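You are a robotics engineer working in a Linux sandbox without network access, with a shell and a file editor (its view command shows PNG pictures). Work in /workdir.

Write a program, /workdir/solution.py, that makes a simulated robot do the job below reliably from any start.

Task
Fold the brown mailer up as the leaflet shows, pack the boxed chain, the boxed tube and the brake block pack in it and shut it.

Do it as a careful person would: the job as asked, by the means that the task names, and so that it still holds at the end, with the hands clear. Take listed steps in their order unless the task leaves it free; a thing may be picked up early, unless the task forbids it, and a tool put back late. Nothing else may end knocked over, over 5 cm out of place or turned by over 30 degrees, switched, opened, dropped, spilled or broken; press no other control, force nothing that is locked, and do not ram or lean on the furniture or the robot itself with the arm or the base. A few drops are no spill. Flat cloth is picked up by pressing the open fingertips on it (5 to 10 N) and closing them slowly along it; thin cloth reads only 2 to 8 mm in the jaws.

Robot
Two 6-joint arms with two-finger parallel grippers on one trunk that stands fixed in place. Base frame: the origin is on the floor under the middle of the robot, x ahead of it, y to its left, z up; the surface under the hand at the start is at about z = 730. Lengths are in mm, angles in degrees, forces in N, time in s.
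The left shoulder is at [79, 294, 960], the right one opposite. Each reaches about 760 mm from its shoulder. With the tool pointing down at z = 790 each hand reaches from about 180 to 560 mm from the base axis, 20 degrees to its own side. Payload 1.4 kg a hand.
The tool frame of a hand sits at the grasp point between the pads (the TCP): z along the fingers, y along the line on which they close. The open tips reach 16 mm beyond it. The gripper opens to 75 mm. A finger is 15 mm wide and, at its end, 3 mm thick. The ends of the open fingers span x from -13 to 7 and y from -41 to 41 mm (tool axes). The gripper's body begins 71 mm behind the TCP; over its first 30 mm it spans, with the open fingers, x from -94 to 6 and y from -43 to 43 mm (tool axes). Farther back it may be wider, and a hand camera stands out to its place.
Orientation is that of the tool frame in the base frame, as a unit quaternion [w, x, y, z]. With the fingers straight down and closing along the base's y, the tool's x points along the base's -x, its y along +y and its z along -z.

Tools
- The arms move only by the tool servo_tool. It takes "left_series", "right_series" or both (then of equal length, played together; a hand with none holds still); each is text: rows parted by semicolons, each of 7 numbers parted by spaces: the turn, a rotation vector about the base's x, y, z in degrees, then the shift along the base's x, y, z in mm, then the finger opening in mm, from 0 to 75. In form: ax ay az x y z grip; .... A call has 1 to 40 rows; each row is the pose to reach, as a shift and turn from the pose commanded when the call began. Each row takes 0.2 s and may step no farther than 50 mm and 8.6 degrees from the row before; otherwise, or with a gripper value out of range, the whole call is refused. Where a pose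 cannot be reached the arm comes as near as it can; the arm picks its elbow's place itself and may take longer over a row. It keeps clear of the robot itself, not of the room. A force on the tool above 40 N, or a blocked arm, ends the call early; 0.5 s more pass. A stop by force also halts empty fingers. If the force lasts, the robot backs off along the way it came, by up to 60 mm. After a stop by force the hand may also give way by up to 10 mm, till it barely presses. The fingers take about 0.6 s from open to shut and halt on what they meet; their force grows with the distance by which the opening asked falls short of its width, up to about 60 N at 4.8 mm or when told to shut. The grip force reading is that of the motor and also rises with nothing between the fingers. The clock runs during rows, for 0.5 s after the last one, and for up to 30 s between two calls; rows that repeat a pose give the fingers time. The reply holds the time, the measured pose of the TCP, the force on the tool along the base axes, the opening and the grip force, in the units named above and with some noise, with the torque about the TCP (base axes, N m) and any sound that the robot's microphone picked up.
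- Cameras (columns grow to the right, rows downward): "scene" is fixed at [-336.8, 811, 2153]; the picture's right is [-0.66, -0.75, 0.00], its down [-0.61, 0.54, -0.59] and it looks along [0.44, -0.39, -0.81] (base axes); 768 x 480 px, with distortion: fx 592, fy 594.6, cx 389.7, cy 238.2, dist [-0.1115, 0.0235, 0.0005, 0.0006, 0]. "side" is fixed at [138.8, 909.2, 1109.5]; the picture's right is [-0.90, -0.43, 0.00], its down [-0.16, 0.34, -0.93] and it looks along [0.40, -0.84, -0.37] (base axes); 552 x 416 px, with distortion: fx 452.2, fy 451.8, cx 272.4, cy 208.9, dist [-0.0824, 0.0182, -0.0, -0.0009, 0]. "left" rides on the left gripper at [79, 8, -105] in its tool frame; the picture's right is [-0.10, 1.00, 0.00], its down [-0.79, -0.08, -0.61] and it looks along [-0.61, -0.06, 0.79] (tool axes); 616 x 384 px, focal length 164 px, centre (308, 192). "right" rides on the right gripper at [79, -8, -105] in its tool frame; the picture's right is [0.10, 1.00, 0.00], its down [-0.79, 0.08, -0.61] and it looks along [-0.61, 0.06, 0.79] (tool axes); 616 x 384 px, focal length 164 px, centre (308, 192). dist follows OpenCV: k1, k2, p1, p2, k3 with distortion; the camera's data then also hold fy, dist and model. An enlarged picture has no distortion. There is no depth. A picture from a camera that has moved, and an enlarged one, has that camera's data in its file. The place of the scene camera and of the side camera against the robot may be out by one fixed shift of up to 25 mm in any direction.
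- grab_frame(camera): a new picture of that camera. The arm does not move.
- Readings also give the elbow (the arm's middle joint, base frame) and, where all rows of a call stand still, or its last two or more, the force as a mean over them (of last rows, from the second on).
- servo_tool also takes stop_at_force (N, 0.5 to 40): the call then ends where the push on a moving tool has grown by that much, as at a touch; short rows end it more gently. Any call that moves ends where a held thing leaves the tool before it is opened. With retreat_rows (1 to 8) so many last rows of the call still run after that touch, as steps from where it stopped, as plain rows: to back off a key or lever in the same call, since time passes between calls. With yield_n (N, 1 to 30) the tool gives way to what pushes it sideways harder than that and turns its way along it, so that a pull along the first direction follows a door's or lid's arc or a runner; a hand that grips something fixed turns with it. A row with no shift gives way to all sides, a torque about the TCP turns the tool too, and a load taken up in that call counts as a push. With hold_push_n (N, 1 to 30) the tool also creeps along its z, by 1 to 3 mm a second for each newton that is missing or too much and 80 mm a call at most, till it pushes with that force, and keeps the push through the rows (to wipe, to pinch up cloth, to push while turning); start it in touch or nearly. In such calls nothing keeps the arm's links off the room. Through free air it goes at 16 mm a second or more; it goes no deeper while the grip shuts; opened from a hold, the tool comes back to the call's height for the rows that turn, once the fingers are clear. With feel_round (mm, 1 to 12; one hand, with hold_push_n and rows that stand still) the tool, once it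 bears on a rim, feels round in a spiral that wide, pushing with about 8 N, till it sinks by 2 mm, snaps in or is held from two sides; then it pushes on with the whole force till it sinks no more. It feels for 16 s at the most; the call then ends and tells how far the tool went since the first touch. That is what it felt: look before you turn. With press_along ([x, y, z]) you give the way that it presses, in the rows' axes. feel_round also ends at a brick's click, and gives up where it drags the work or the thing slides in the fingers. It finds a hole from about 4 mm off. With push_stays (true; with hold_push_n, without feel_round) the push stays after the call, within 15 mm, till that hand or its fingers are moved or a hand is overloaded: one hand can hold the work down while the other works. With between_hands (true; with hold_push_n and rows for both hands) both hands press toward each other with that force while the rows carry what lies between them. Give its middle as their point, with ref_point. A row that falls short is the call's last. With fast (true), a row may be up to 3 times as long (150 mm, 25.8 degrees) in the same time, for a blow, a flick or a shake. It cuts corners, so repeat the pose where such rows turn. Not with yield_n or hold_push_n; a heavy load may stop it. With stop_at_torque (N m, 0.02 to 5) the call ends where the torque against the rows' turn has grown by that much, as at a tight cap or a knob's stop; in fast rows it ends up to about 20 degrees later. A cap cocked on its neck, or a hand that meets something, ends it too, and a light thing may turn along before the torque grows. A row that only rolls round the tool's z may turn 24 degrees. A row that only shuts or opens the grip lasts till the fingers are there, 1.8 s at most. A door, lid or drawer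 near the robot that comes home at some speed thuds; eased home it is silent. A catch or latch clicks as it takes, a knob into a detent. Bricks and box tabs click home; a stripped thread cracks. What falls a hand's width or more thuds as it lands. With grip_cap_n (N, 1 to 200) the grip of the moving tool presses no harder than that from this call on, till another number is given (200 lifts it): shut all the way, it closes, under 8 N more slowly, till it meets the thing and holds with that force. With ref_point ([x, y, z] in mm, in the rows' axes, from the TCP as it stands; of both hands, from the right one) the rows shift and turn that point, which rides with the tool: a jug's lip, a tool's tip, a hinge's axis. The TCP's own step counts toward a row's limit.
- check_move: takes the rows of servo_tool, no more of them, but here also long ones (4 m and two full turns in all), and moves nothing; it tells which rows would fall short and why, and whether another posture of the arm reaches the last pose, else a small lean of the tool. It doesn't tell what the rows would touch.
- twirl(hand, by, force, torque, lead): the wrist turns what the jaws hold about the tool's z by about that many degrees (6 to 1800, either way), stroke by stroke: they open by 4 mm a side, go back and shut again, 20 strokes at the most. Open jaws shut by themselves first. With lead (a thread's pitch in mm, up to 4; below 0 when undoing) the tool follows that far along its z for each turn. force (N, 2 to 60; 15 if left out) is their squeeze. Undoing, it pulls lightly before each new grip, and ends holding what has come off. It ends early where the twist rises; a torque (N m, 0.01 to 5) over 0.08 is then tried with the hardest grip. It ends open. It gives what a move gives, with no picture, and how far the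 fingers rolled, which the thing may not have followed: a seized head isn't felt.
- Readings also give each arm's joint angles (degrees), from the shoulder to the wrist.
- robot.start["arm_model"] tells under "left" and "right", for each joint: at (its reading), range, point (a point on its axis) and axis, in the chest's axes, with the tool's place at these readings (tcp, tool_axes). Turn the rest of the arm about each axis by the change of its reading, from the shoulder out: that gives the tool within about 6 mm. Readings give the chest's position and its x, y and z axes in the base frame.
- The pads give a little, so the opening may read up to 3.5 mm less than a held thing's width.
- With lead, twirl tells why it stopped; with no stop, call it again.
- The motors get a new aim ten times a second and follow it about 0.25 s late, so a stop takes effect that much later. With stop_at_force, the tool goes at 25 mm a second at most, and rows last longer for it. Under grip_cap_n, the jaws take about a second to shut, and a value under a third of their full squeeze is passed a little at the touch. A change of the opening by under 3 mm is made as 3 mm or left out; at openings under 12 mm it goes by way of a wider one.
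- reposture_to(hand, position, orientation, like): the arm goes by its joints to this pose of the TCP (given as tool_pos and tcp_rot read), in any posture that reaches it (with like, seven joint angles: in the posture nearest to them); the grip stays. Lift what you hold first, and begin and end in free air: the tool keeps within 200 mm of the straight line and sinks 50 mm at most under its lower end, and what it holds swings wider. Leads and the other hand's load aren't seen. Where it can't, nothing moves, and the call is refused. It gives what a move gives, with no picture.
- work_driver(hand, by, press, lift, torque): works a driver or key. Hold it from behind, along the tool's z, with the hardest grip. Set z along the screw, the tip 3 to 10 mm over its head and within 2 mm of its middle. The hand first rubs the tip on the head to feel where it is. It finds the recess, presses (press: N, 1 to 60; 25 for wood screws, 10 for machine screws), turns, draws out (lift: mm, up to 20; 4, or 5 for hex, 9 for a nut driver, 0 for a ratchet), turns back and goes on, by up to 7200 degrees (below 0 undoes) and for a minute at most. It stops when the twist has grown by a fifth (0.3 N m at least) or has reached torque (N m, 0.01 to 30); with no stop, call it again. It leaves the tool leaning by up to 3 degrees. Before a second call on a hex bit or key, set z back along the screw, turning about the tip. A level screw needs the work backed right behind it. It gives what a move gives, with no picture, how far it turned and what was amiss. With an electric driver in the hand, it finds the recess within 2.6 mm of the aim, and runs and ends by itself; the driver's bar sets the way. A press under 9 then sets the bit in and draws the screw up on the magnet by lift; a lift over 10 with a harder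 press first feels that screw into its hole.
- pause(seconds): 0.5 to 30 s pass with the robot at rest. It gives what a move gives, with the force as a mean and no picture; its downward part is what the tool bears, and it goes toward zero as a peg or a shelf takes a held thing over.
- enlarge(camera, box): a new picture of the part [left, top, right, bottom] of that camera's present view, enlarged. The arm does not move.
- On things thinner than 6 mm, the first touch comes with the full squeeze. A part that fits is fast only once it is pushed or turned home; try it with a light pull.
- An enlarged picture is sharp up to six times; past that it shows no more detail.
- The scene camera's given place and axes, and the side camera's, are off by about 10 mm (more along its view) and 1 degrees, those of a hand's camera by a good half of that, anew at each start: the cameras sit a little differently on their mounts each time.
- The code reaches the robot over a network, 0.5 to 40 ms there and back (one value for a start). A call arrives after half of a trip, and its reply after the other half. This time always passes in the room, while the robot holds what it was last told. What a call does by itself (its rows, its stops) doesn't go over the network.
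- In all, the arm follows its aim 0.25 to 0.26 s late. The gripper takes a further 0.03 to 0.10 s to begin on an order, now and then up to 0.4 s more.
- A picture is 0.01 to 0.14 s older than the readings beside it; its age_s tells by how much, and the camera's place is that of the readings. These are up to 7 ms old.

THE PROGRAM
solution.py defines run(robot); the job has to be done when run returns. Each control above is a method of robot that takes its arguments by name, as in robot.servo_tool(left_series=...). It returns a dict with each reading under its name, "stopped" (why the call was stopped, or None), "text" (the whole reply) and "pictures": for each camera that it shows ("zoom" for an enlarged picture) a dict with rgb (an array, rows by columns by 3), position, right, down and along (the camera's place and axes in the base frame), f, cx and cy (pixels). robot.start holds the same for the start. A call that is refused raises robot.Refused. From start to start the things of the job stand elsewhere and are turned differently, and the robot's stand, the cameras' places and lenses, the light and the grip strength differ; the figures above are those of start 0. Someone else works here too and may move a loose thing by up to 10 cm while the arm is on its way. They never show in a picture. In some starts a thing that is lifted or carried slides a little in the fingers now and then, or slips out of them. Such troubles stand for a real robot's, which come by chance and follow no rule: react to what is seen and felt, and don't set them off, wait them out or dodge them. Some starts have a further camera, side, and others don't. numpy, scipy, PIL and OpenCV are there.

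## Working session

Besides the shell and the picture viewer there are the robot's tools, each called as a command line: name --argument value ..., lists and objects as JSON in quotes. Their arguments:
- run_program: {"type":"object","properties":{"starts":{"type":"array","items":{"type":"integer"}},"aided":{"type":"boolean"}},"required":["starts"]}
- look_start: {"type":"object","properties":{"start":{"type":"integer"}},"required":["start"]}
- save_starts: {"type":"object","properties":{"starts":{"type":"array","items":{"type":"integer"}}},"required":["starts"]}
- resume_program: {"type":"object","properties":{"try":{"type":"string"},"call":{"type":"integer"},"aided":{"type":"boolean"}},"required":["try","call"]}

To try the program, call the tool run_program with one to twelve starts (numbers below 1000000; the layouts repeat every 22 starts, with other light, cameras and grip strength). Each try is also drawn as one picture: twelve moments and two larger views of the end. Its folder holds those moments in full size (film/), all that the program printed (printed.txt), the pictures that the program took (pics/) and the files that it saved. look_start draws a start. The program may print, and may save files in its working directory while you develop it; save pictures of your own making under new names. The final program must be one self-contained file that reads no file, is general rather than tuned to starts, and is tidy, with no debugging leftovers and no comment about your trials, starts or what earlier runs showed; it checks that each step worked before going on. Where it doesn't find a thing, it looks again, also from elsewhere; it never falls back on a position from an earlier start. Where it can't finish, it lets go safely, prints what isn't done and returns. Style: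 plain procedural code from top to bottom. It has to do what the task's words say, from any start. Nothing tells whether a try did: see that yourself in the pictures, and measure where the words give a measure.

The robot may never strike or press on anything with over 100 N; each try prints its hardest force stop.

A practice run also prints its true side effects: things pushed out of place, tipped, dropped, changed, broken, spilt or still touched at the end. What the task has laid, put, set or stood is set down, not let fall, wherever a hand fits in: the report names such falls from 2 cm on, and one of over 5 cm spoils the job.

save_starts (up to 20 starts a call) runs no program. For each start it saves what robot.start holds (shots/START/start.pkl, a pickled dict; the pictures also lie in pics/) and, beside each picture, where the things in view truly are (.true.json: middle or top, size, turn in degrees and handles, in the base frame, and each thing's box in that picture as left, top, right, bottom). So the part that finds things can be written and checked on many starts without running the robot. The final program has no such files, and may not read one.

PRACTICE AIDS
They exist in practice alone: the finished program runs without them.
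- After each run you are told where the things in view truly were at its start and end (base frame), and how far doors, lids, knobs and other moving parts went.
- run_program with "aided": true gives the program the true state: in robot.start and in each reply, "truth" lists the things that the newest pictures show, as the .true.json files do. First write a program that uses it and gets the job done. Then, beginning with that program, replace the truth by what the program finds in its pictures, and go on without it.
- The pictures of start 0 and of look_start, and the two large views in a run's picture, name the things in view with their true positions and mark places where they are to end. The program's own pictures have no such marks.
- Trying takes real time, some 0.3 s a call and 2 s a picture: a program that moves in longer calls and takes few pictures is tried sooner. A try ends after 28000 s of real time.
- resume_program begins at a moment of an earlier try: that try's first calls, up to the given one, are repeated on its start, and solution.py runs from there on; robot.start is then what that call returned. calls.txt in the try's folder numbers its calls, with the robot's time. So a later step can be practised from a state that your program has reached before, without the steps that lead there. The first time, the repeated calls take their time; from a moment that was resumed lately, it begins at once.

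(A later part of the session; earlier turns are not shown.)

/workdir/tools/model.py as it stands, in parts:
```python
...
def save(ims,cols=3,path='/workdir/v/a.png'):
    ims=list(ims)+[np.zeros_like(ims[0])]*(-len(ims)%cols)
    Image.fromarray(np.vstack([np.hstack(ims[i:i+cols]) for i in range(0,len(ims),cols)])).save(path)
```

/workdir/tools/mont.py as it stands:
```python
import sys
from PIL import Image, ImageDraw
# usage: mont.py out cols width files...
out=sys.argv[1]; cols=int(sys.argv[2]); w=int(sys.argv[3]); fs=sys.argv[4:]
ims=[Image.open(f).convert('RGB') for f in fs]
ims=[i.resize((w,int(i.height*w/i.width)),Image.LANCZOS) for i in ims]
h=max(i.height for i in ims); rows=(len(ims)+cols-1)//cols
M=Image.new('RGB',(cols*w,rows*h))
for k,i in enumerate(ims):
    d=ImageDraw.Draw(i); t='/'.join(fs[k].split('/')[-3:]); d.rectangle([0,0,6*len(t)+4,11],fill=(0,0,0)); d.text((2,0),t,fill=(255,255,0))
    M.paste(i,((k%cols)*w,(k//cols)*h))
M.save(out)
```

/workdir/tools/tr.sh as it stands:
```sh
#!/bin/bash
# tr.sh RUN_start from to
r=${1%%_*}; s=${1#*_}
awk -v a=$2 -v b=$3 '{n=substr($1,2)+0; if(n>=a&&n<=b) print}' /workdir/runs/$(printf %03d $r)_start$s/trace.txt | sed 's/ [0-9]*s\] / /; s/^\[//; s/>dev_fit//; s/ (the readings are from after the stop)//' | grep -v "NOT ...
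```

View /workdir/runs/096_start72/film.png

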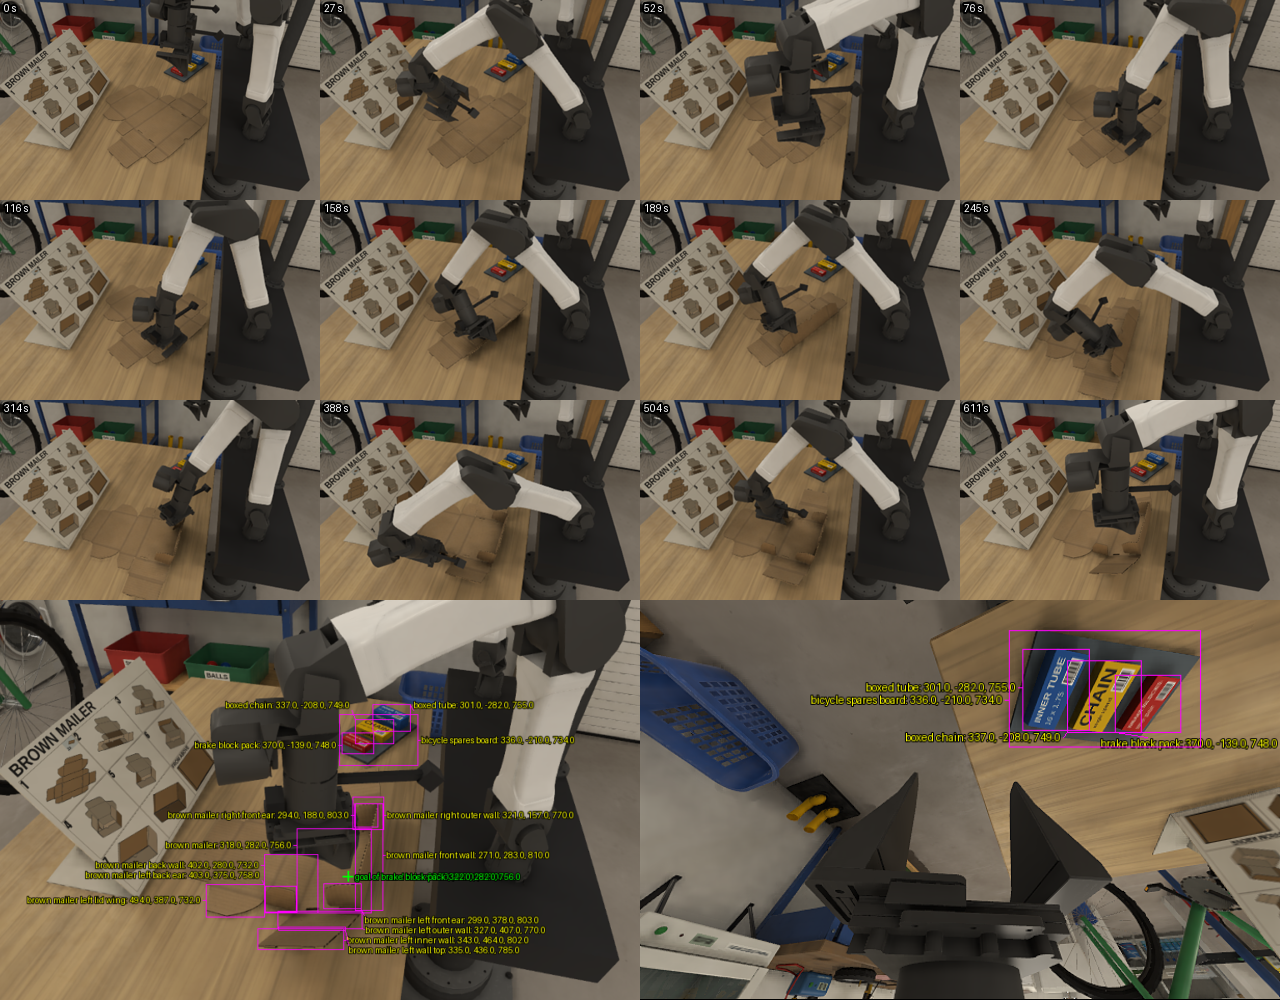

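View /workdir/runs/096_start86/film.png

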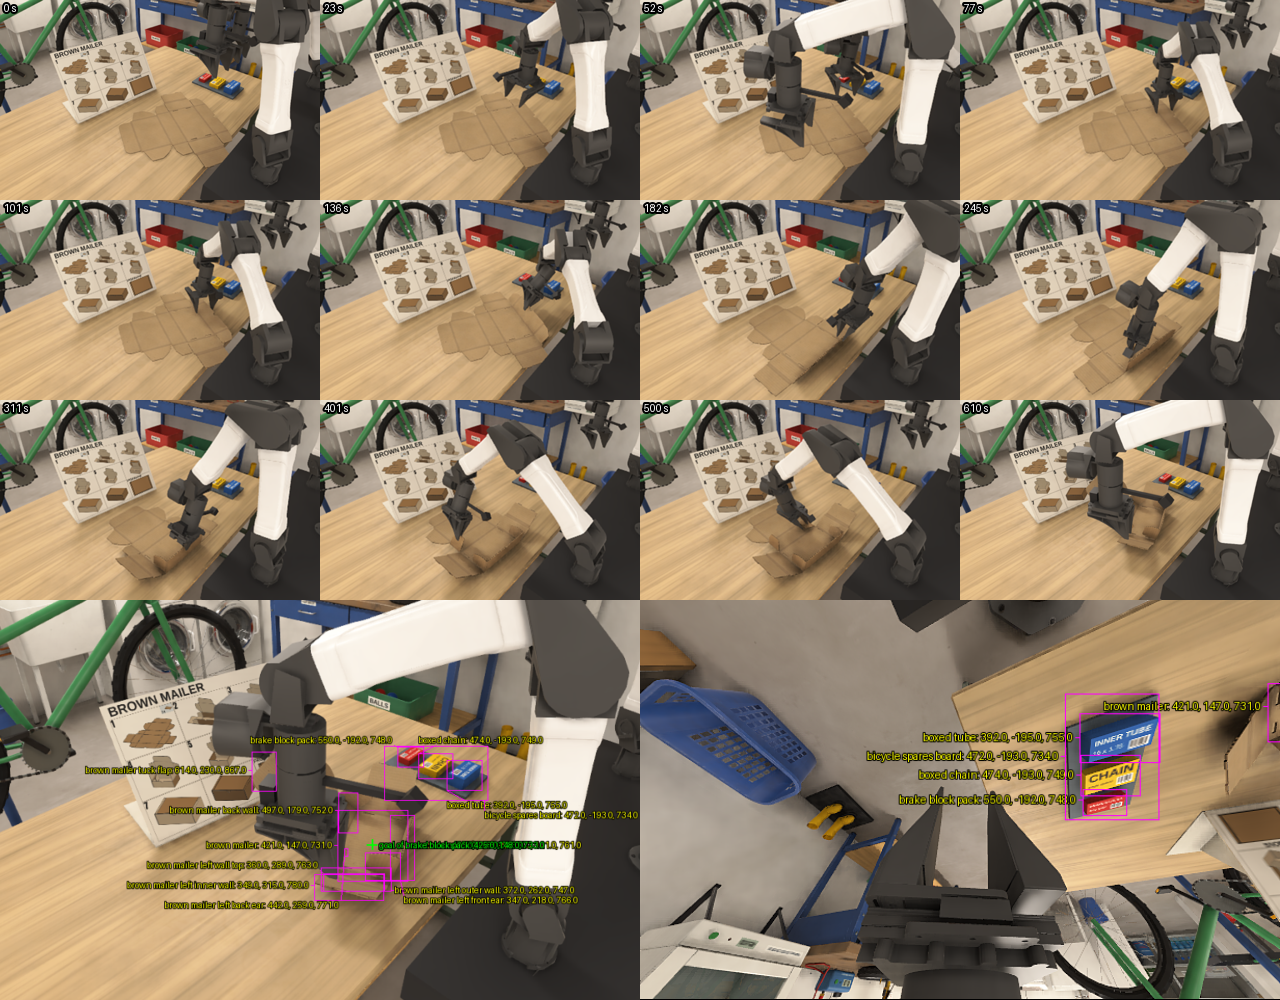

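```bash
cd /workdir && cp solution.py old/final_096.py && cat src/z_dev.py && cat tools/build.py tools/g.sh && cut -c1-260 runs/096_start86/calls.txt | sed -n 235,285p; grep -n "stop" runs/096_start*/calls.txt | cut -c1-200
```

```text
# ---------------------------------------------------------------- dev helpers
import pickle, time, traceback, sys, warnings
from PIL import Image
warnings.simplefilter('ignore')
np.set_printoptions(precision=1, suppress=True, linewidth=200)
DEV = dict(n=0, calls=[], truth={}, t0=time.time(), simt=0, base=0, said={}, merits=[], k=0, states={})
L, R = HANDS
ab = lambda k: ''.join(w[0] for w in k.split()).upper() if k != 'lid' else 'LID'
I_ = lambda a: ','.join(str(round(x)) for x in a)
ncall = lambda: DEV['base'] + len(DEV['calls'])


def log(*a, file='log.txt'):
    for name in {file, 'trace.txt'}:
        with open(name, "a") as f: f.write(f"[{ncall()} {DEV['simt']:.0f}s] " + ' '.join(map(str, a)) + '\n')


def print(*a): log('PRINT', *a)


def remember():
    DEV['states'][ncall()] = pickle.dumps((ncall(), {k: v for k, v in S.items() if k not in ('robot', 'free')}))


def where():
    names = [f.name for f in traceback.extract_stack() if f.filename.endswith('solution.py')]
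    return '>'.join([n for n in names if n not in ('run', 'main', 'call', 'where', 'play', 'move', '<lambda>', 'work_fold', 'went_well', 'insist', 'fit_mailer', 'wrapped', '<genexpr>')][-2:])


def st(t, h=L, file='log.txt'):
    M = box_frame(); T = inv(M) @ pose(h); now = angles().split(); old = DEV['said']; key = lambda a: a.split('=')[0] if '=' in a else 'M'
    new = [a for a in now if old.get(key(a)) != a]; old.update({key(a): a for a in now})
    log(t, h[0], '@' + I_(T[:3, 3]), 'z' + I_(np.degrees(np.arcsin(T[:2, 2]))), 'F' + I_(S[h]['force'] @ M[:3, :3]), f"w{S[h]['width']} g{S[h]['squeeze']:.0f}", *new, file=file)


class Spy:
    def __init__(self, robot):
        self.r = robot; self.start = robot.start; self.Refused = robot.Refused
        self.keep("start", {}, robot.start); DEV['calls'].clear()
        DEV['cams'] = dict(robot.start.get('pictures', {}))
    def keep(self, name, kw, r):
        for t in r.get("truth", []): DEV["truth"][t["name"].replace("brown mailer ", "")] = dict(t, call=len(DEV['calls']) + 1)
        DEV['simt'] = r.get('time', DEV['simt'])
        DEV['last'] = r
        DEV["calls"].append((name, kw, {k: v for k, v in r.items() if k not in ("pictures", "text")}))
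        if r.get('stopped'): log('STOPPED', where(), r['stopped'])
        for k in r:
            if not (k.startswith(('left_', 'right_', 'chest')) or 'joints allow' in k or k in ('stopped', 'text', 'time', 'truth', 'pictures', 'taken', 'arm_model', 'stops so far') or k.startswith('stopped in')) and name not in ('check_move', 'enlarge', 'start', 'grab_frame'): log('NOTE', k, r[k])
    def __getattr__(self, name):
        def call(**kw):
            remember()
            r = getattr(self.r, name)(**kw); self.keep(name, kw, r)
            if name in ('servo_tool', 'pause'):
                DEV['hand'] = R if 'right_series' in kw else L if 'left_series' in kw else DEV.get('hand', L)
                c = S['clicks']; note(r); S['clicks'] = c; st(where(), DEV['hand'], 'trace.txt')
            return r
        return call


def dev_proj(p, X):
    d = np.array(X) - p['position']
    x = d @ p['right'] / (d @ p['along']); y = d @ p['down'] / (d @ p['along'])
    k = p.get('dist', [0] * 5); r2 = x * x + y * y; s = 1 + k[0] * r2 + k[1] * r2 * r2
    return np.array([p['cx'] + p['f'] * x * s, p['cy'] + p.get('fy', p['f']) * y * s]), d @ p['along']


def snap(name, X=(0, 0, 40), half=150, cam='side'):
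    if cam not in DEV['cams']:
        DEV['cams'][cam] = S['robot'].grab_frame(camera=cam)['pictures'][cam]
    p = DEV['cams'][cam]; c, d = dev_proj(p, apply(box_frame(), X)); H, W = p['rgb'].shape[:2]
    h = min(half * p['f'] / d, H / 2 - 1); w = h * W / H
    c = np.clip(c, [w, h], [W - w, H - h])
    z = S['robot'].enlarge(camera=cam, box=[int(c[0] - w), int(c[1] - h), int(c[0] + w), int(c[1] + h)])
    Image.fromarray(z['pictures']['zoom']['rgb']).save(f"s{DEV['n']:02d}_{name}.png"); DEV['n'] += 1


def true_box():
    m = DEV['truth']['brown mailer']
    return frame([m['centre'][0], m['centre'][1], TABLE], turn(UP, m['yaw']))


def angles():
    n = len(DEV['calls']); m = DEV['truth'].get('brown mailer')
    if not m: return ''
    return f"M{m['centre'][0]:.0f},{m['centre'][1]:.0f},{m['yaw']:.0f}{',t%d' % m['tilt'] if m.get('tilt') else ''}{'' if m['call']>=n else '?'} " + ' '.join(f"{ab(k)}={t['now']:.0f}" for k, t in sorted(DEV['truth'].items()) if 'now' in t and t['call'] >= n and (abs(t['now']) > 1.5 or ab(k) in DEV['said']))


def dev_merit(p, im, x, w, m, inner=merit):
    v = inner(p, im, x, w, m); DEV['merits'].append(f'{m.sum():.0f}/{len(m)}:{v:.2f}'); return v
merit = dev_merit


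def dev_fit(p, *a, inner=fit_mailer):
    x0, d0 = S['x'].copy(), S['doubt'].copy(); DEV['merits'].clear(); ok = inner(p, *a); T = DEV['truth']; n = len(DEV['calls'])
    if not p.get('kept'):
        p['kept'] = 1; q = dict(p, rgb=cv2.imencode('.png', p['rgb'])[1])
        pickle.dump(dict(p=q, x=x0, doubt=d0, truth=T, chain=S[p['hand']]['chain'], call=n, args=a), open(f"look{ncall():04d}.pkl", 'wb'))
    m = T.get('brown mailer'); err = S['x'][30:33] - ([*m['centre'][:2], m['yaw']] if m else 0); err[2] = (err[2] + 180) % 360 - 180
    changed = [f"{ab(k)}={fold(k):.0f}" for k, v in zip(FOLDS, DEV.get('folds', np.zeros(16))) if abs(fold(k) - v) > 1.5]; DEV['folds'] = S['x'][33:49].copy()
    bad = [f"!{ab(k)}{fold(k):.0f}/{T[k]['now']:.0f}" for k in FOLDS if k in T and T[k]['call'] >= n - 1 and abs(T[k]['now'] - fold(k)) > 5]
    log('fit', where().replace('>dev_fit', ''), p['hand'][0], 'ok' if ok else 'FAILED', *DEV['merits'], ('err' if m else 'at') + I_(err), *changed, *bad)
    return ok
fit_mailer = dev_fit


def mark(name):
    log('MARK', name, 'real', round(time.time() - DEV['t0']), angles())
    pickle.dump((ncall(), {k: v for k, v in S.items() if k != 'robot'}), open(f'mark_{name}.pkl', 'wb'))


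def resume(robot):
    import base64, zlib
    n, state = pickle.loads(zlib.decompress(base64.b64decode(RESUME)))
    S.clear(); S.update(state); upgrade(); S['robot'] = robot; DEV['base'] = n; c = S['clicks']; note(robot.start); S['clicks'] = c


def overlay(picture, x=None):
    x = S['x'] if x is None else x
    im = picture['rgb'].astype(np.float32); im = np.clip(im * 150 / np.median(im[:200, :, 0]), 0, 255).astype(np.uint8)
    C = camera(picture, x); X = line_points(x, LINE_ENDS); hid = hidden(X.mean(1), C[:3, 3], panel_frames(x))
    for p in project(picture, C, X)[~hid]:
        if abs(p).max() > 3000: continue
        a, b = p[0] * .75 + p[1] * .25, p[0] * .25 + p[1] * .75
        cv2.line(im, tuple((a * 16).round().astype(int).tolist()), tuple((b * 16).round().astype(int).tolist()), (0, 255, 255), 1, cv2.LINE_AA, 4)
    return im


def main(robot):
    resume(robot) if RESUME_AT else begin(robot)
    for name in STAGES.split(','):
        globals()[name](); mark(name)
        if name == 'survey':
            log('edge', S['edge'], S['x'][:15], S['x'][15:30]); Image.fromarray(np.clip(S['free'][::-1, ::-1] * 3, 0, 255).astype(np.uint8)).save('map.png')


def run(robot):
    spy = Spy(robot)
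    try:
        main(spy)
    except Exception:
        log('FAIL ' + ' | '.join(l.strip() for l in traceback.format_exc().splitlines()[5:] if not set(l) <= set(' ~^') and 'File' not in l)[-400:])
    finally:
        pickle.dump(DEV['calls'], open('calls.pkl', 'wb'))
        remember(); pickle.dump((DEV['states'], S.get('free')), open('states.pkl', 'wb'))
        log('real time', round(time.time() - DEV['t0']))


def handsnap(hand, name, box=(231, 125, 385, 221)):
    Image.fromarray(photo(hand, list(box))['rgb'][::-1, ::-1]).save(f"s{DEV['n']:02d}_{name}.png"); DEV['n'] += 1


def dev_spot(p, name, inner=spot_carton):
    ok = inner(p, name); t = DEV['truth'].get(name); n = len(DEV['calls'])
    if 'robot' in S and hasattr(S['robot'], 'keep'):
        if not p.get('kept'):
            p['kept'] = 1; pickle.dump(dict(p=dict(p, rgb=cv2.imencode('.png', p['rgb'])[1]), x=S['x'], doubt=S['doubt'], truth=DEV['truth'], chain=S[R]['chain'], call=n), open(f"look{ncall():04d}.pkl", 'wb'))
        txt = ''
        if ok:
            T = S[name][0]; txt = ('in' + I_(in_mailer(name).mean(0)[:2]) if inside(name) else 'at' + I_(T[:3, 3])) + (' SIDE' if S[name][1][2] > S[name][1][1] else '')
            if t and t['call'] >= n - 1:
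                txt += ' err' + I_(corners(*S[name]).mean(0) - t['centre']) + f",{(rotvec(T[:3, :3])[2] - t['yaw'] + 90) % 180 - 90:.0f}"
                if inside(name): txt += ' true' + I_(apply(inv(true_box()), t['centre'])[:2])
        log('spot', name.split()[-1], txt if ok else 'FAILED')
    return ok
spot_carton = dev_spot


def after():
    park(L); wait(5); log('END', angles())


def upgrade():
    for h in HANDS:
        c = S[h]['chain']; c["twist"] = [frame(p) @ np.pad(np.cross(np.eye(3), unit(a)), (0, 1)) @ frame(-p) for p, a in zip(c["point"], c["axis"])]
import sys,glob,base64,zlib,pickle
parts=sorted(glob.glob('/workdir/src/*.py'))+[a for a in sys.argv[1:] if a.endswith('.py')]
txt='\n\n'.join(open(p).read() for p in parts)
res=None
for a in sys.argv[1:]:
    if '=' in a: txt+='\n'+a+'\n'
    elif ':' in a:
        run,name=a.split(':'); run,_,st=run.partition('_'); d=glob.glob(f'/workdir/runs/{int(run):03d}_start{st or "*"}')[0]
        if name.isdigit():
            states,free=pickle.load(open(f'{d}/states.pkl','rb')); n,s=pickle.loads(states[int(name)]); s['free']=free; b=pickle.dumps((n,s))
        else: b=open(f'{d}/mark_{name}.pkl','rb').read()
        res=name
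        txt+='\nRESUME=%r\n'%base64.b64encode(zlib.compress(b))
        print('resume',d.split('/')[-1],pickle.loads(b)[0])
    elif not a.endswith('.py'): txt+='\nSTAGES=%r\n'%a
txt+='\nRESUME_AT=%r\n'%res
open('/workdir/solution.py','w').write(txt)
compile(txt,'solution.py','exec')
#!/bin/bash
# g.sh RUN[_start] [-a]: log without good fits; montage of snaps
r=${1%%_*}; s=${1#*_}; [ "$s" = "$1" ] && s='*'
for d in /workdir/runs/$(printf %03d $r)_start$s; do echo "== ${d##*/}"
if [ "$2" = -a ]; then grep -v "fit calibrate.* ok" $d/log.txt; else grep -v "fit .* ok\|left the tool\|\] edge" $d/log.txt; fi | sed 's/ fit//; s/globals()\[name\](); mark(name) | //; s/; the commanded pose is now the measured one//' | cut -c1-${W:-170}
ls $d/s[0-9][0-9]_*.png >/dev/null 2>&1 && python3 /workdir/tools/mont.py /workdir/v/a.png ${C:-3} ${P:-450} $d/s[0-9][0-9]_*.png; done; true
235 520.5 s servo_tool
236 522.3 s servo_tool
237 523.2 s servo_tool
238 525.5 s servo_tool
239 525.5 s enlarge
240 531.1 s servo_tool
241 535.4 s servo_tool
242 535.4 s enlarge
243 537.3 s servo_tool
244 537.3 s enlarge
245 542.3 s servo_tool
246 545.6 s servo_tool
247 545.6 s enlarge
248 551.6 s servo_tool
249 553.1 s servo_tool
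250 554.0 s servo_tool
251 555.3 s servo_tool
252 561.4 s servo_tool
253 565.6 s servo_tool
254 565.6 s enlarge
255 567.6 s servo_tool
256 568.6 s servo_tool
257 569.6 s servo_tool
258 570.5 s servo_tool
259 572.6 s servo_tool
260 573.5 s servo_tool
261 575.4 s servo_tool
262 578.3 s servo_tool
263 579.4 s servo_tool
264 579.4 s enlarge
265 581.9 s servo_tool
266 582.8 s servo_tool
267 585.7 s servo_tool
268 588.2 s servo_tool
269 589.1 s servo_tool
270 590.2 s servo_tool
271 591.1 s servo_tool
272 592.0 s servo_tool
273 593.1 s servo_tool
274 594.0 s servo_tool
275 596.4 s servo_tool
276 598.1 s servo_tool
277 599.0 s servo_tool
278 600.2 s servo_tool
279 601.9 s servo_tool
280 606.2 s servo_tool
281 610.4 s servo_tool
```

```bash
cd /workdir
python3 tools/build.py survey,crease_front,crease_sides,to_work_place,stand_walls,join_walls,pack,crease_lid,shut_lid,after
```

```text
(no output)
```

run_program --starts '[72,86,78,85]' --aided true

```text
start 72: the program ran to its end; ended at 622 s after 295 calls; force stops 0; side effects: spares mailer left back ear is still touched; picture: runs/097_start72/film.png
truly, at the start (base frame, mm): brown mailer middle [364.0, 220.0, 731.0], turned -120.0 degrees; boxed chain middle [337.0, -208.0, 749.0], turned 155.0 degrees; brown mailer inside top [367.0, 218.0, 733.0], turned -120.0 degrees; boxed tube middle [301.0, -282.0, 755.0], turned 152.0 degrees; brake block pack middle [370.0, -139.0, 748.0], turned 154.0 degrees; brown mailer right outer wall middle [299.0, 109.0, 731.0], turned to -0.0 degrees (shut 90.0, open 0.0); brown mailer right front ear middle [226.0, 160.0, 731.0], turned to -0.0 degrees (shut 90.0, open 0.0); brown mailer right wall top middle [282.0, 80.0, 731.0], turned to 0.0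 degrees (shut 90.0, open 0.0); bicycle spares board middle [336.0, -210.0, 734.0], turned 154.0 degrees; brown mailer front wall middle [286.0, 265.0, 731.0], turned to 0.0 degrees (shut 90.0, open 0.0); brown mailer right inner wall middle [265.0, 51.0, 731.0], turned to 0.0 degrees (shut 90.0, open 0.0); brown mailer right back ear middle [379.0, 71.0, 731.0], turned to 0.0 degrees (shut 90.0, open 0.0); brown mailer back wall middle [441.0, 175.0, 731.0], turned to -0.0 degrees (shut 90.0, open 0.0); brown mailer right lid wing middle [463.0, 36.0, 731.0], turned to 0.0 degrees (shut 90.0, open 0.0); brown mailer left outer wall middle [429.0, 332.0, 731.0], turned to -0.0 degrees (shut 90.0, open 0.0); brown mailer left front ear middle [348.0, 369.0, 731.0], turned to -0.0 degrees (shut 90.0, open 0.0)
truly, at the end (base frame, mm): brown mailer middle [304.0, 283.0, 731.0], turned -94.0 degrees; boxed chain middle [337.0, -208.0, 749.0], turned 155.0 degrees; brown mailer inside top [308.0, 283.0, 733.0], turned -94.0 degrees; boxed tube middle [301.0, -282.0, 755.0], turned 152.0 degrees; brake block pack middle [370.0, -139.0, 748.0], turned 154.0 degrees; brown mailer left back ear middle [365.0, 375.0, 771.0], turned to 89.6 degrees (shut 90.0, open 0.0); brown mailer left outer wall middle [312.0, 408.0, 747.0], turned to 30.2 degrees (shut 90.0, open 0.0); brown mailer left wall top middle [314.0, 437.0, 764.0], turned to 1.0 degrees (shut 90.0, open 0.0); brown mailer left lid wing middle [439.0, 384.0, 829.0], turned to 1.3 degrees (shut 90.0, open 0.0); brown mailer left front ear middle [271.0, 382.0, 765.0], turned to 87.9 degrees (shut 90.0, open 0.0); brown mailer left inner wall middle [316.0, 465.0, 782.0], turned to 1.1 degrees (shut 90.0, open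 0.0); brown mailer back wall middle [380.0, 278.0, 756.0], turned to 54.3 degrees (shut 90.0, open 0.0); brown mailer lid middle [431.0, 275.0, 828.0], turned to 0.2 degrees (shut 90.0, open 0.0); brown mailer front wall middle [239.0, 288.0, 761.0], turned to 78.1 degrees (shut 90.0, open 0.0); brown mailer tuck flap middle [480.0, 271.0, 896.0], turned to -0.0 degrees (shut 90.0, open 0.0); brown mailer right back ear middle [352.0, 186.0, 770.0], turned to 92.5 degrees (shut 90.0, open 0.0)
truly, parts that move: brown mailer right outer wall turns from 90 (shut) to 0 (open) degrees: -0 at the start, -0 to 61.7 on the way, 31.2 at the end; brown mailer right front ear turns from 90 (shut) to 0 (open) degrees: -0 at the start, -0.5 to 151.5 on the way, 89.8 at the end; brown mailer right wall top turns from 90 (shut) to 0 (open) degrees: 0 at the start, 0 to 1.6 on the way, 1.1 at the end; brown mailer front wall turns from 90 (shut) to 0 (open) degrees: 0 at the start, 0 to 131.2 on the way, 78.1 at the end; brown mailer right inner wall turns from 90 (shut) to 0 (open) degrees: 0 at the start, 0 to 1.3 on the way, 1.1 at the end; brown mailer right back ear turns from 90 (shut) to 0 (open) degrees: 0 at the start, 0 to 154.9 on the way, 92.5 at the end; brown mailer back wall turns from 90 (shut) to 0 (open) degrees: -0 at the start, -0.1 to 54.3 on the way, 54.3 at the end; brown mailer right lid wing turns from 90 (shut) to 0 (open) degrees: 0 at the start, 0 to 1.3 on the way, 1.3 at the end

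start 86: the program ran to its end; ended at 1139 s after 512 calls; force stops 0; side effects: none; picture: runs/097_start86/film.png
truly, at the start (base frame, mm): brown mailer middle [402.0, 140.0, 731.0], turned -28.0 degrees; boxed chain middle [474.0, -193.0, 749.0], turned 92.0 degrees; brown mailer inside top [404.0, 144.0, 733.0], turned -28.0 degrees; boxed tube middle [392.0, -195.0, 755.0], turned 89.0 degrees; brake block pack middle [550.0, -192.0, 748.0], turned 91.0 degrees; bicycle spares board middle [472.0, -193.0, 734.0], turned 91.0 degrees; brown mailer left front ear middle [254.0, 119.0, 731.0], turned to -0.0 degrees (shut 90.0, open 0.0); brown mailer left outer wall middle [288.0, 201.0, 731.0], turned to -0.0 degrees (shut 90.0, open 0.0); brown mailer front wall middle [360.0, 61.0, 731.0], turned to 0.0 degrees (shut 90.0, open 0.0); brown mailer right front ear middle [468.0, 5.0, 731.0], turned to -0.0 degrees (shut 90.0, open 0.0); brown mailer left wall top middle [259.0, 217.0, 731.0], turned to -0.0 degrees (shut 90.0, open 0.0); brown mailer left inner wall middle [229.0, 232.0, 731.0], turned to -0.0 degrees (shut 90.0, open 0.0); brown mailer left back ear middle [337.0, 275.0, 731.0], turned to 0.0 degrees (shut 90.0, open 0.0); brown mailer back wall middle [444.0, 219.0, 731.0], turned to -0.0 degrees (shut 90.0, open 0.0); brown mailer right outer wall middle [516.0, 79.0, 731.0], turned to -0.0 degrees (shut 90.0, open 0.0); brown mailer right wall top middle [546.0, 63.0, 731.0], turned to 0.0 degrees (shut 90.0, open 0.0)
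truly, at the end (base frame, mm): brown mailer middle [430.0, 149.0, 731.0], turned -120.0 degrees; boxed chain middle [431.0, 153.0, 743.0], turned -30.0 degrees; brown mailer inside top [434.0, 147.0, 733.0], turned -120.0 degrees; boxed tube middle [401.0, 103.0, 749.0], turned -31.0 degrees; brake block pack middle [463.0, 201.0, 742.0], turned -29.0 degrees; brown mailer left front ear middle [449.0, 248.0, 761.0], turned to 89.5 degrees (shut 90.0, open 0.0); brown mailer left wall top middle [478.0, 231.0, 793.0], turned to 81.0 degrees (shut 90.0, open 0.0); brown mailer front wall middle [379.0, 178.0, 762.0], turned to 89.2 degrees (shut 90.0, open 0.0); brown mailer tuck flap middle [382.0, 177.0, 761.0], turned to 88.5 degrees (shut 90.0, open 0.0); brown mailer left lid wing middle [474.0, 223.0, 768.0], turned to 91.7 degrees (shut 90.0, open 0.0); brown mailer left outer wall middle [480.0, 234.0, 762.0], turned to 89.6 degrees (shut 90.0, open 0.0); brown mailer left inner wall middle [476.0, 228.0, 764.0], turned to 98.2 degrees (shut 90.0, open 0.0); brown mailer lid middle [431.0, 149.0, 790.0], turned to 91.1 degrees (shut 90.0, open 0.0); brown mailer left back ear middle [506.0, 215.0, 760.0], turned to 89.5 degrees (shut 90.0, open 0.0); bicycle spares board middle [472.0, -193.0, 734.0], turned 91.0 degrees; brown mailer right front ear middle [354.0, 83.0, 761.0], turned to 89.5 degrees (shut 90.0, open 0.0)
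truly, parts that move: brown mailer left front ear turns from 90 (shut) to 0 (open) degrees: -0 at the start, -0.3 to 148.7 on the way, 89.5 at the end; brown mailer left outer wall turns from 90 (shut) to 0 (open) degrees: -0 at the start, -0 to 90.4 on the way, 89.6 at the end; brown mailer front wall turns from 90 (shut) to 0 (open) degrees: 0 at the start, 0 to 132 on the way, 89.2 at the end; brown mailer right front ear turns from 90 (shut) to 0 (open) degrees: -0 at the start, -0.2 to 150.4 on the way, 89.5 at the end; brown mailer left wall top turns from 90 (shut) to 0 (open) degrees: -0 at the start, -0 to 99.4 on the way, 81 at the end; brown mailer left inner wall turns from 90 (shut) to 0 (open) degrees: -0 at the start, -0 to 100.6 on the way, 98.2 at the end; brown mailer left back ear turns from 90 (shut) to 0 (open) degrees: 0 at the start, 0 to 155.4 on the way, 89.5 at the end; brown mailer back wall turns from 90 (shut) to 0 (open) degrees: -0 at the start, -0.1 to 91.3 on the way, 91.2 at the end

start 78: the program ran to its end; ended at 1201 s after 561 calls; force stops 1, the hardest at 43 N; side effects: none; picture: runs/097_start78/film.png
truly, at the start (base frame, mm): brown mailer middle [353.0, 157.0, 731.0], turned -103.0 degrees; boxed chain middle [497.0, -308.0, 749.0], turned -67.0 degrees; brown mailer inside top [357.0, 156.0, 733.0], turned -103.0 degrees; boxed tube middle [574.0, -278.0, 755.0], turned -70.0 degrees; brake block pack middle [427.0, -336.0, 748.0], turned -68.0 degrees; brown mailer right outer wall middle [325.0, 32.0, 731.0], turned to -0.0 degrees (shut 90.0, open 0.0); brown mailer right wall top middle [317.0, -1.0, 731.0], turned to 0.0 degrees (shut 90.0, open 0.0); brown mailer right front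 ear middle [240.0, 59.0, 731.0], turned to -0.0 degrees (shut 90.0, open 0.0); brown mailer right back ear middle [412.0, 20.0, 731.0], turned to 0.0 degrees (shut 90.0, open 0.0); brown mailer right inner wall middle [310.0, -34.0, 731.0], turned to 0.0 degrees (shut 90.0, open 0.0); brown mailer front wall middle [266.0, 177.0, 731.0], turned to 0.0 degrees (shut 90.0, open 0.0); brown mailer back wall middle [441.0, 137.0, 731.0], turned to -0.0 degrees (shut 90.0, open 0.0); bicycle spares board middle [499.0, -307.0, 734.0], turned -68.0 degrees; brown mailer right lid wing middle [503.0, 11.0, 731.0], turned to 0.0 degrees (shut 90.0, open 0.0); brown mailer lid middle [526.0, 118.0, 731.0], turned to -0.0 degrees (shut 90.0, open 0.0); brown mailer left outer wall middle [382.0, 283.0, 731.0], turned to -0.0 degrees (shut 90.0, open 0.0)
truly, at the end (base frame, mm): brown mailer middle [412.0, 169.0, 731.0], turned -119.0 degrees; boxed chain middle [416.0, 168.0, 743.0], turned -29.0 degrees; brown mailer inside top [416.0, 167.0, 733.0], turned -119.0 degrees; boxed tube middle [383.0, 120.0, 749.0], turned -29.0 degrees; brake block pack middle [445.0, 216.0, 742.0], turned -30.0 degrees; brown mailer left front ear middle [429.0, 268.0, 761.0], turned to 89.5 degrees (shut 90.0, open 0.0); bicycle spares board middle [499.0, -308.0, 734.0], turned -68.0 degrees; brown mailer left wall top middle [458.0, 252.0, 793.0], turned to 84.5 degrees (shut 90.0, open 0.0); brown mailer front wall middle [360.0, 198.0, 762.0], turned to 89.2 degrees (shut 90.0, open 0.0); brown mailer tuck flap middle [363.0, 196.0, 761.0], turned to 88.5 degrees (shut 90.0, open 0.0); brown mailer left lid wing middle [454.0, 245.0, 768.0], turned to 91.5 degrees (shut 90.0, open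 0.0); brown mailer left outer wall middle [460.0, 255.0, 762.0], turned to 89.6 degrees (shut 90.0, open 0.0); brown mailer left inner wall middle [456.0, 249.0, 763.0], turned to 94.7 degrees (shut 90.0, open 0.0); brown mailer lid middle [413.0, 169.0, 790.0], turned to 91.1 degrees (shut 90.0, open 0.0); brown mailer left back ear middle [486.0, 237.0, 760.0], turned to 89.5 degrees (shut 90.0, open 0.0); brown mailer right front ear middle [338.0, 102.0, 761.0], turned to 89.5 degrees (shut 90.0, open 0.0)
truly, parts that move: brown mailer right outer wall turns from 90 (shut) to 0 (open) degrees: -0 at the start, -0 to 90.4 on the way, 89.6 at the end; brown mailer right wall top turns from 90 (shut) to 0 (open) degrees: 0 at the start, 0 to 98.1 on the way, 80.4 at the end; brown mailer right front ear turns from 90 (shut) to 0 (open) degrees: -0 at the start, -0.1 to 150.1 on the way, 89.5 at the end; brown mailer right back ear turns from 90 (shut) to 0 (open) degrees: 0 at the start, 0 to 155.4 on the way, 89.5 at the end; brown mailer right inner wall turns from 90 (shut) to 0 (open) degrees: 0 at the start, 0 to 111.6 on the way, 98.8 at the end; brown mailer front wall turns from 90 (shut) to 0 (open) degrees: 0 at the start, 0 to 128 on the way, 89.2 at the end; brown mailer back wall turns from 90 (shut) to 0 (open) degrees: -0 at the start, -0.1 to 91.3 on the way, 91.2 at the end; brown mailer right lid wing turns from 90 (shut) to 0 (open) degrees: 0 at the start, 0 to 157.4 on the way, 89.5 at the end

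start 85: the program ran to its end; ended at 1200 s after 546 calls; force stops 2, the hardest at 58 N; side effects: none; picture: runs/097_start85/film.png
truly, at the start (base frame, mm): brown mailer middle [419.0, 173.0, 731.0], turned 159.0 degrees; boxed chain middle [324.0, -197.0, 749.0], turned 80.0 degrees; brown mailer inside top [418.0, 169.0, 733.0], turned 159.0 degrees; boxed tube middle [243.0, -182.0, 755.0], turned 77.0 degrees; brake block pack middle [399.0, -212.0, 748.0], turned 79.0 degrees; brown mailer back wall middle [387.0, 89.0, 731.0], turned to -0.0 degrees (shut 90.0, open 0.0); brown mailer right outer wall middle [299.0, 219.0, 731.0], turned to -0.0 degrees (shut 90.0, open 0.0); brown mailer right back ear middle [275.0, 134.0, 731.0], turned to 0.0 degrees (shut 90.0, open 0.0); bicycle spares board middle [322.0, -197.0, 734.0], turned 79.0 degrees; brown mailer right wall top middle [268.0, 232.0, 731.0], turned to 0.0 degrees (shut 90.0, open 0.0); brown mailer front wall middle [452.0, 256.0, 731.0], turned to 0.0 degrees (shut 90.0, open 0.0); brown mailer right front ear middle [338.0, 299.0, 731.0], turned to -0.0 degrees (shut 90.0, open 0.0); brown mailer lid middle [355.0, 7.0, 731.0], turned to -0.0 degrees (shut 90.0, open 0.0); brown mailer right inner wall middle [237.0, 244.0, 731.0], turned to 0.0 degrees (shut 90.0, open 0.0); brown mailer right lid wing middle [253.0, 46.0, 731.0], turned to 0.0 degrees (shut 90.0, open 0.0); brown mailer tuck flap middle [325.0, -71.0, 731.0], turned to -0.0 degrees (shut 90.0, open 0.0)
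truly, at the end (base frame, mm): brown mailer middle [447.0, 133.0, 731.0], turned -120.0 degrees; boxed chain middle [448.0, 135.0, 743.0], turned -30.0 degrees; brown mailer inside top [450.0, 131.0, 733.0], turned -120.0 degrees; boxed tube middle [419.0, 85.0, 749.0], turned -31.0 degrees; brake block pack middle [480.0, 184.0, 742.0], turned -29.0 degrees; brown mailer left front ear middle [466.0, 232.0, 761.0], turned to 89.5 degrees (shut 90.0, open 0.0); brown mailer left wall top middle [495.0, 215.0, 793.0], turned to 80.8 degrees (shut 90.0, open 0.0); bicycle spares board middle [322.0, -197.0, 734.0], turned 79.0 degrees; brown mailer front wall middle [395.0, 163.0, 762.0], turned to 89.2 degrees (shut 90.0, open 0.0); brown mailer tuck flap middle [398.0, 161.0, 761.0], turned to 88.5 degrees (shut 90.0, open 0.0); brown mailer left outer wall middle [497.0, 218.0, 762.0], turned to 89.6 degrees (shut 90.0, open 0.0); brown mailer left lid wing middle [491.0, 207.0, 768.0], turned to 91.6 degrees (shut 90.0, open 0.0); brown mailer left inner wall middle [493.0, 212.0, 764.0], turned to 98.5 degrees (shut 90.0, open 0.0); brown mailer lid middle [447.0, 133.0, 790.0], turned to 91.1 degrees (shut 90.0, open 0.0); brown mailer left back ear middle [523.0, 199.0, 760.0], turned to 89.5 degrees (shut 90.0, open 0.0); brown mailer right front ear middle [370.0, 68.0, 761.0], turned to 89.5 degrees (shut 90.0, open 0.0)
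truly, parts that move: brown mailer back wall turns from 90 (shut) to 0 (open) degrees: -0 at the start, -0.1 to 91.3 on the way, 91.2 at the end; brown mailer right outer wall turns from 90 (shut) to 0 (open) degrees: -0 at the start, -0.2 to 90.4 on the way, 89.6 at the end; brown mailer right back ear turns from 90 (shut) to 0 (open) degrees: 0 at the start, 0 to 155.3 on the way, 89.5 at the end; brown mailer right wall top turns from 90 (shut) to 0 (open) degrees: 0 at the start, 0 to 98.9 on the way, 81 at the end; brown mailer front wall turns from 90 (shut) to 0 (open) degrees: 0 at the start, 0 to 133 on the way, 89.2 at the end; brown mailer right front ear turns from 90 (shut) to 0 (open) degrees: -0 at the start, -0.4 to 152.3 on the way, 89.5 at the end; brown mailer lid turns from 90 (shut) to 0 (open) degrees: -0 at the start, -2.4 to 91.1 on the way, 91.1 at the end; brown mailer right inner wall turns from 90 (shut) to 0 (open) degrees: 0 at the start, 0 to 109.8 on the way, 98.2 at the end
```

```bash
cd /workdir && cp old/final_096.py solution.py; grep edge runs/097_start72/log.txt | cut -c1-60; W=170 tools/g.sh 97_72 | head -30; W=130 tools/tr.sh 97_72 222 252; echo; grep -h STOPPED runs/097_*/log.txt | cut -c1-170
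```

```text
[45 70s] edge 175.0 [-0.3 -0.   0.3  0.6 -0.6 -0.4 -0.1  6. 
== 097_start72
[45 70s] MARK survey real 67 M364,220,-120 
[154 319s] MARK crease_front real 451 M352,295,-94 BW=-0 FW=78 LFE=89 RFE=91
[239 536s] MARK crease_sides real 779 M344,299,-96 BW=-0 FW=78 LBE=91 LFE=88 LOW=30 LWT=1 RBE=93 RFE=90 ROW=31 RWT=1
[251 553s] PRINT setback: the front wall is out of reach
[256 560s] PRINT setback: the front wall is out of reach
[269 583s] PRINT setback: the front wall is out of reach
[274 589s] PRINT setback: the front wall is out of reach
[279 596s] PRINT setback: the front wall is out of reach
[284 602s] MARK to_work_place real 846 M311,283,-94 BW=-0 FW=78 LBE=91 LFE=88 LIW=1 LOW=30 LWT=1 RBE=92 RFE=90 ROW=31 RWT=1
[289 616s] PRINT setback: the right hand does not reach [299. 192. 841.]
[292 619s] PRINT setback: the right hand does not reach [299. 192. 841.]
[295 622s] FAIL r_ear(tilt), lambda: back_off(RIGHT)) | return step() | insist(lambda: take_other_ear(tilt), lambda: back_off(RIGHT)) | glance(RIGHT, by_back_ear(RIGHT, f
[295 622s] real time 877
222 bend>grab l @108,83,31 z-31,0 F4,7,-3 w2.2 g28 M345,303,-96 RBE=59
223 grab>shut_on_card l @108,83,31 z-31,0 F5,7,-3 w2.2 g29
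224 raise_flap>bend l @78,84,32 z27,0 F0,2,0 w2.2 g28 M345,302,-95 RBE=116
225 bend>wait l @78,83,32 z27,0 F0,-1,1 w2.2 g28 M344,302,-95
226 raise_flap>bend l @105,83,35 z-17,0 F-3,-8,1 w2.2 g28 M346,300,-96 RBE=73
227 bend>release l @104,81,34 z-17,0 F4,8,2 w2.2 g28 M344,300,-96 RBE=74
228 bend>release l @104,81,34 z-17,0 F1,1,0 w30.3 g0 RBE=68
229 bend>release l @116,84,73 z-16,0 F3,7,-1 w30.3 g0
230 look>travel l @-1,-13,159 z0,10 F0,-1,-2 w75.1 g0 LOW=30
231 fit look l ok 115/140:0.30 err-4,4,0 RBE=70
231 fit look l ok 120/146:0.31 err-4,4,0 RBE=67
232 overfold>travel l @93,79,77 z3,-1 F-1,0,3 w75.1 g0
233 overfold>place l @83,84,10 z3,0 F1,-6,2 w75.1 g0
234 overfold>place l @84,84,8 z3,0 F0,0,2 w75.1 g0
235 raise_back_ear>overfold l @60,84,6 z22,0 F2,1,16 w26.6 g0 M344,299,-96 BW=-0 RBE=155
236 overfold>wait l @60,84,6 z22,0 F2,2,16 w26.6 g0
237 raise_back_ear>overfold l @95,86,76 z12,1 F-1,0,-3 w75.1 g0 RBE=93
238 look>travel l @1,-13,157 z0,10 F0,5,0 w75.1 g0
239 fit look l ok 123/147:0.27 err-4,5,0 RBE=92
239 fit look l ok 127/152:0.28 err-4,5,0
239 MARK crease_sides real 779 M344,299,-96 BW=-0 FW=78 LBE=91 LFE=88 LOW=30 LWT=1 RBE=93 RFE=90 ROW=31 RWT=1
240 take>travel l @-44,-74,82 z20,-1 F0,0,2 w30.3 g0
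241 take>place l @-32,-73,39 z20,0 F0,-1,3 w30.3 g0
242 take>place l @-29,-70,38 z20,0 F2,-4,1 w30.3 g0
243 take>shut_on_card l @-29,-69,38 z20,0 F2,-3,3 w2.2 g55 M337,300,-96 FW=90 RBE=92
244 bring_to>carry l @-8,-96,48 z20,0 F-2,4,-3 w2.2 g55 M308,282,-95,t3 BW=1 FW=87
245 carry>place l @-9,-96,40 z20,1 F3,-2,2 w2.2 g55 M309,282,-95,t1 BW=0 FW=89
246 carry>place l @-9,-94,40 z20,1 F2,-3,2 w2.2 g55 M311,284,-94
247 carry>release l @-30,-61,40 z20,0 F0,2,-1 w2.2 g55 M311,283,-94
248 carry>release l @-31,-60,40 z20,0 F3,-2,2 w30.3 g0 BW=-0 FW=78
249 carry>release l @-46,-59,78 z20,1 F1,1,-4 w30.3 g0
250 look>travel l @1,-10,160 z0,10 F-1,-5,-2 w74.7 g0
251 fit look l ok 131/156:0.33 err-5,5,0
251 PRINT setback: the front wall is out of reach
252 bring_to>back_off l @0,-11,159 z0,10 F0,5,1 w74.7 g0

[367 752s] STOPPED wrap_side>keep stopped in row 21 (left hand): the held thing left the tool; the commanded pose is now the measured one
[374 760s] STOPPED seat_tabs>keep stopped in row 7 (left hand): the force on the tool passed its limit at 43 N (the readings are from after the stop); the commanded pose 
[157 324s] STOPPED tip_over>keep stopped in row 14 (left hand): the force on the tool passed its limit at 49 N (the readings are from after the stop); the commanded pose 
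[158 325s] STOPPED back_off>keep stopped in row 3 (left hand): the force on the tool changed by as much as was asked; the commanded pose now lies on the row's line, as fa
[300 642s] STOPPED wrap_side>keep stopped in row 1 (left hand): the force on the tool passed its limit at 58 N (the readings are from after the stop); the commanded pose 
[321 678s] STOPPED wrap_side>keep stopped in row 21 (left hand): the held thing left the tool; the commanded pose is now the measured one
[286 613s] STOPPED wrap_side>keep stopped in row 21 (left hand): the held thing left the tool; the commanded pose is now the measured one
```

```bash
cd /workdir && python3 - <<'EOF'
from PIL import Image
import glob
ims=[Image.open(p).convert('L').resize((480,390),0) for p in ['runs/097_start72/map.png','runs/097_start86/map.png']]
o=Image.new('L',(970,390)); [o.paste(i,(k*490,0)) for k,i in enumerate(ims)]; o.save('v/a.png')
EOF
for d in runs/095_* runs/097_*; do echo -n "${d##*start} $(grep -o 'edge [0-9.]*' $d/log.txt | head -1) "; grep -o "MARK crease_sides real [0-9]* M[0-9,-]*" $d/log.txt | awk '{print $5}'; done
```

```text
23 edge 315.0 M358,307,-86
43 edge 175.0 M350,299,-90
44 edge 225.0 M356,299,-88
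46 edge 175.0 M352,304,-89
48 edge 220.0 M364,312,-92
53 edge 230.0 M359,305,-94
54 edge 235.0 M363,294,-92
55 edge 235.0 M365,300,-84
57 edge 230.0 M352,299,-89
58 edge 220.0 M365,302,-86
59 edge 245.0 M347,311,-87
60 edge 270.0 M368,294,-92
72 edge 175.0 M344,299,-96
78 edge 245.0 M341,318,-90
85 edge 170.0 M360,286,-92
86 edge 220.0 M365,292,-93
```

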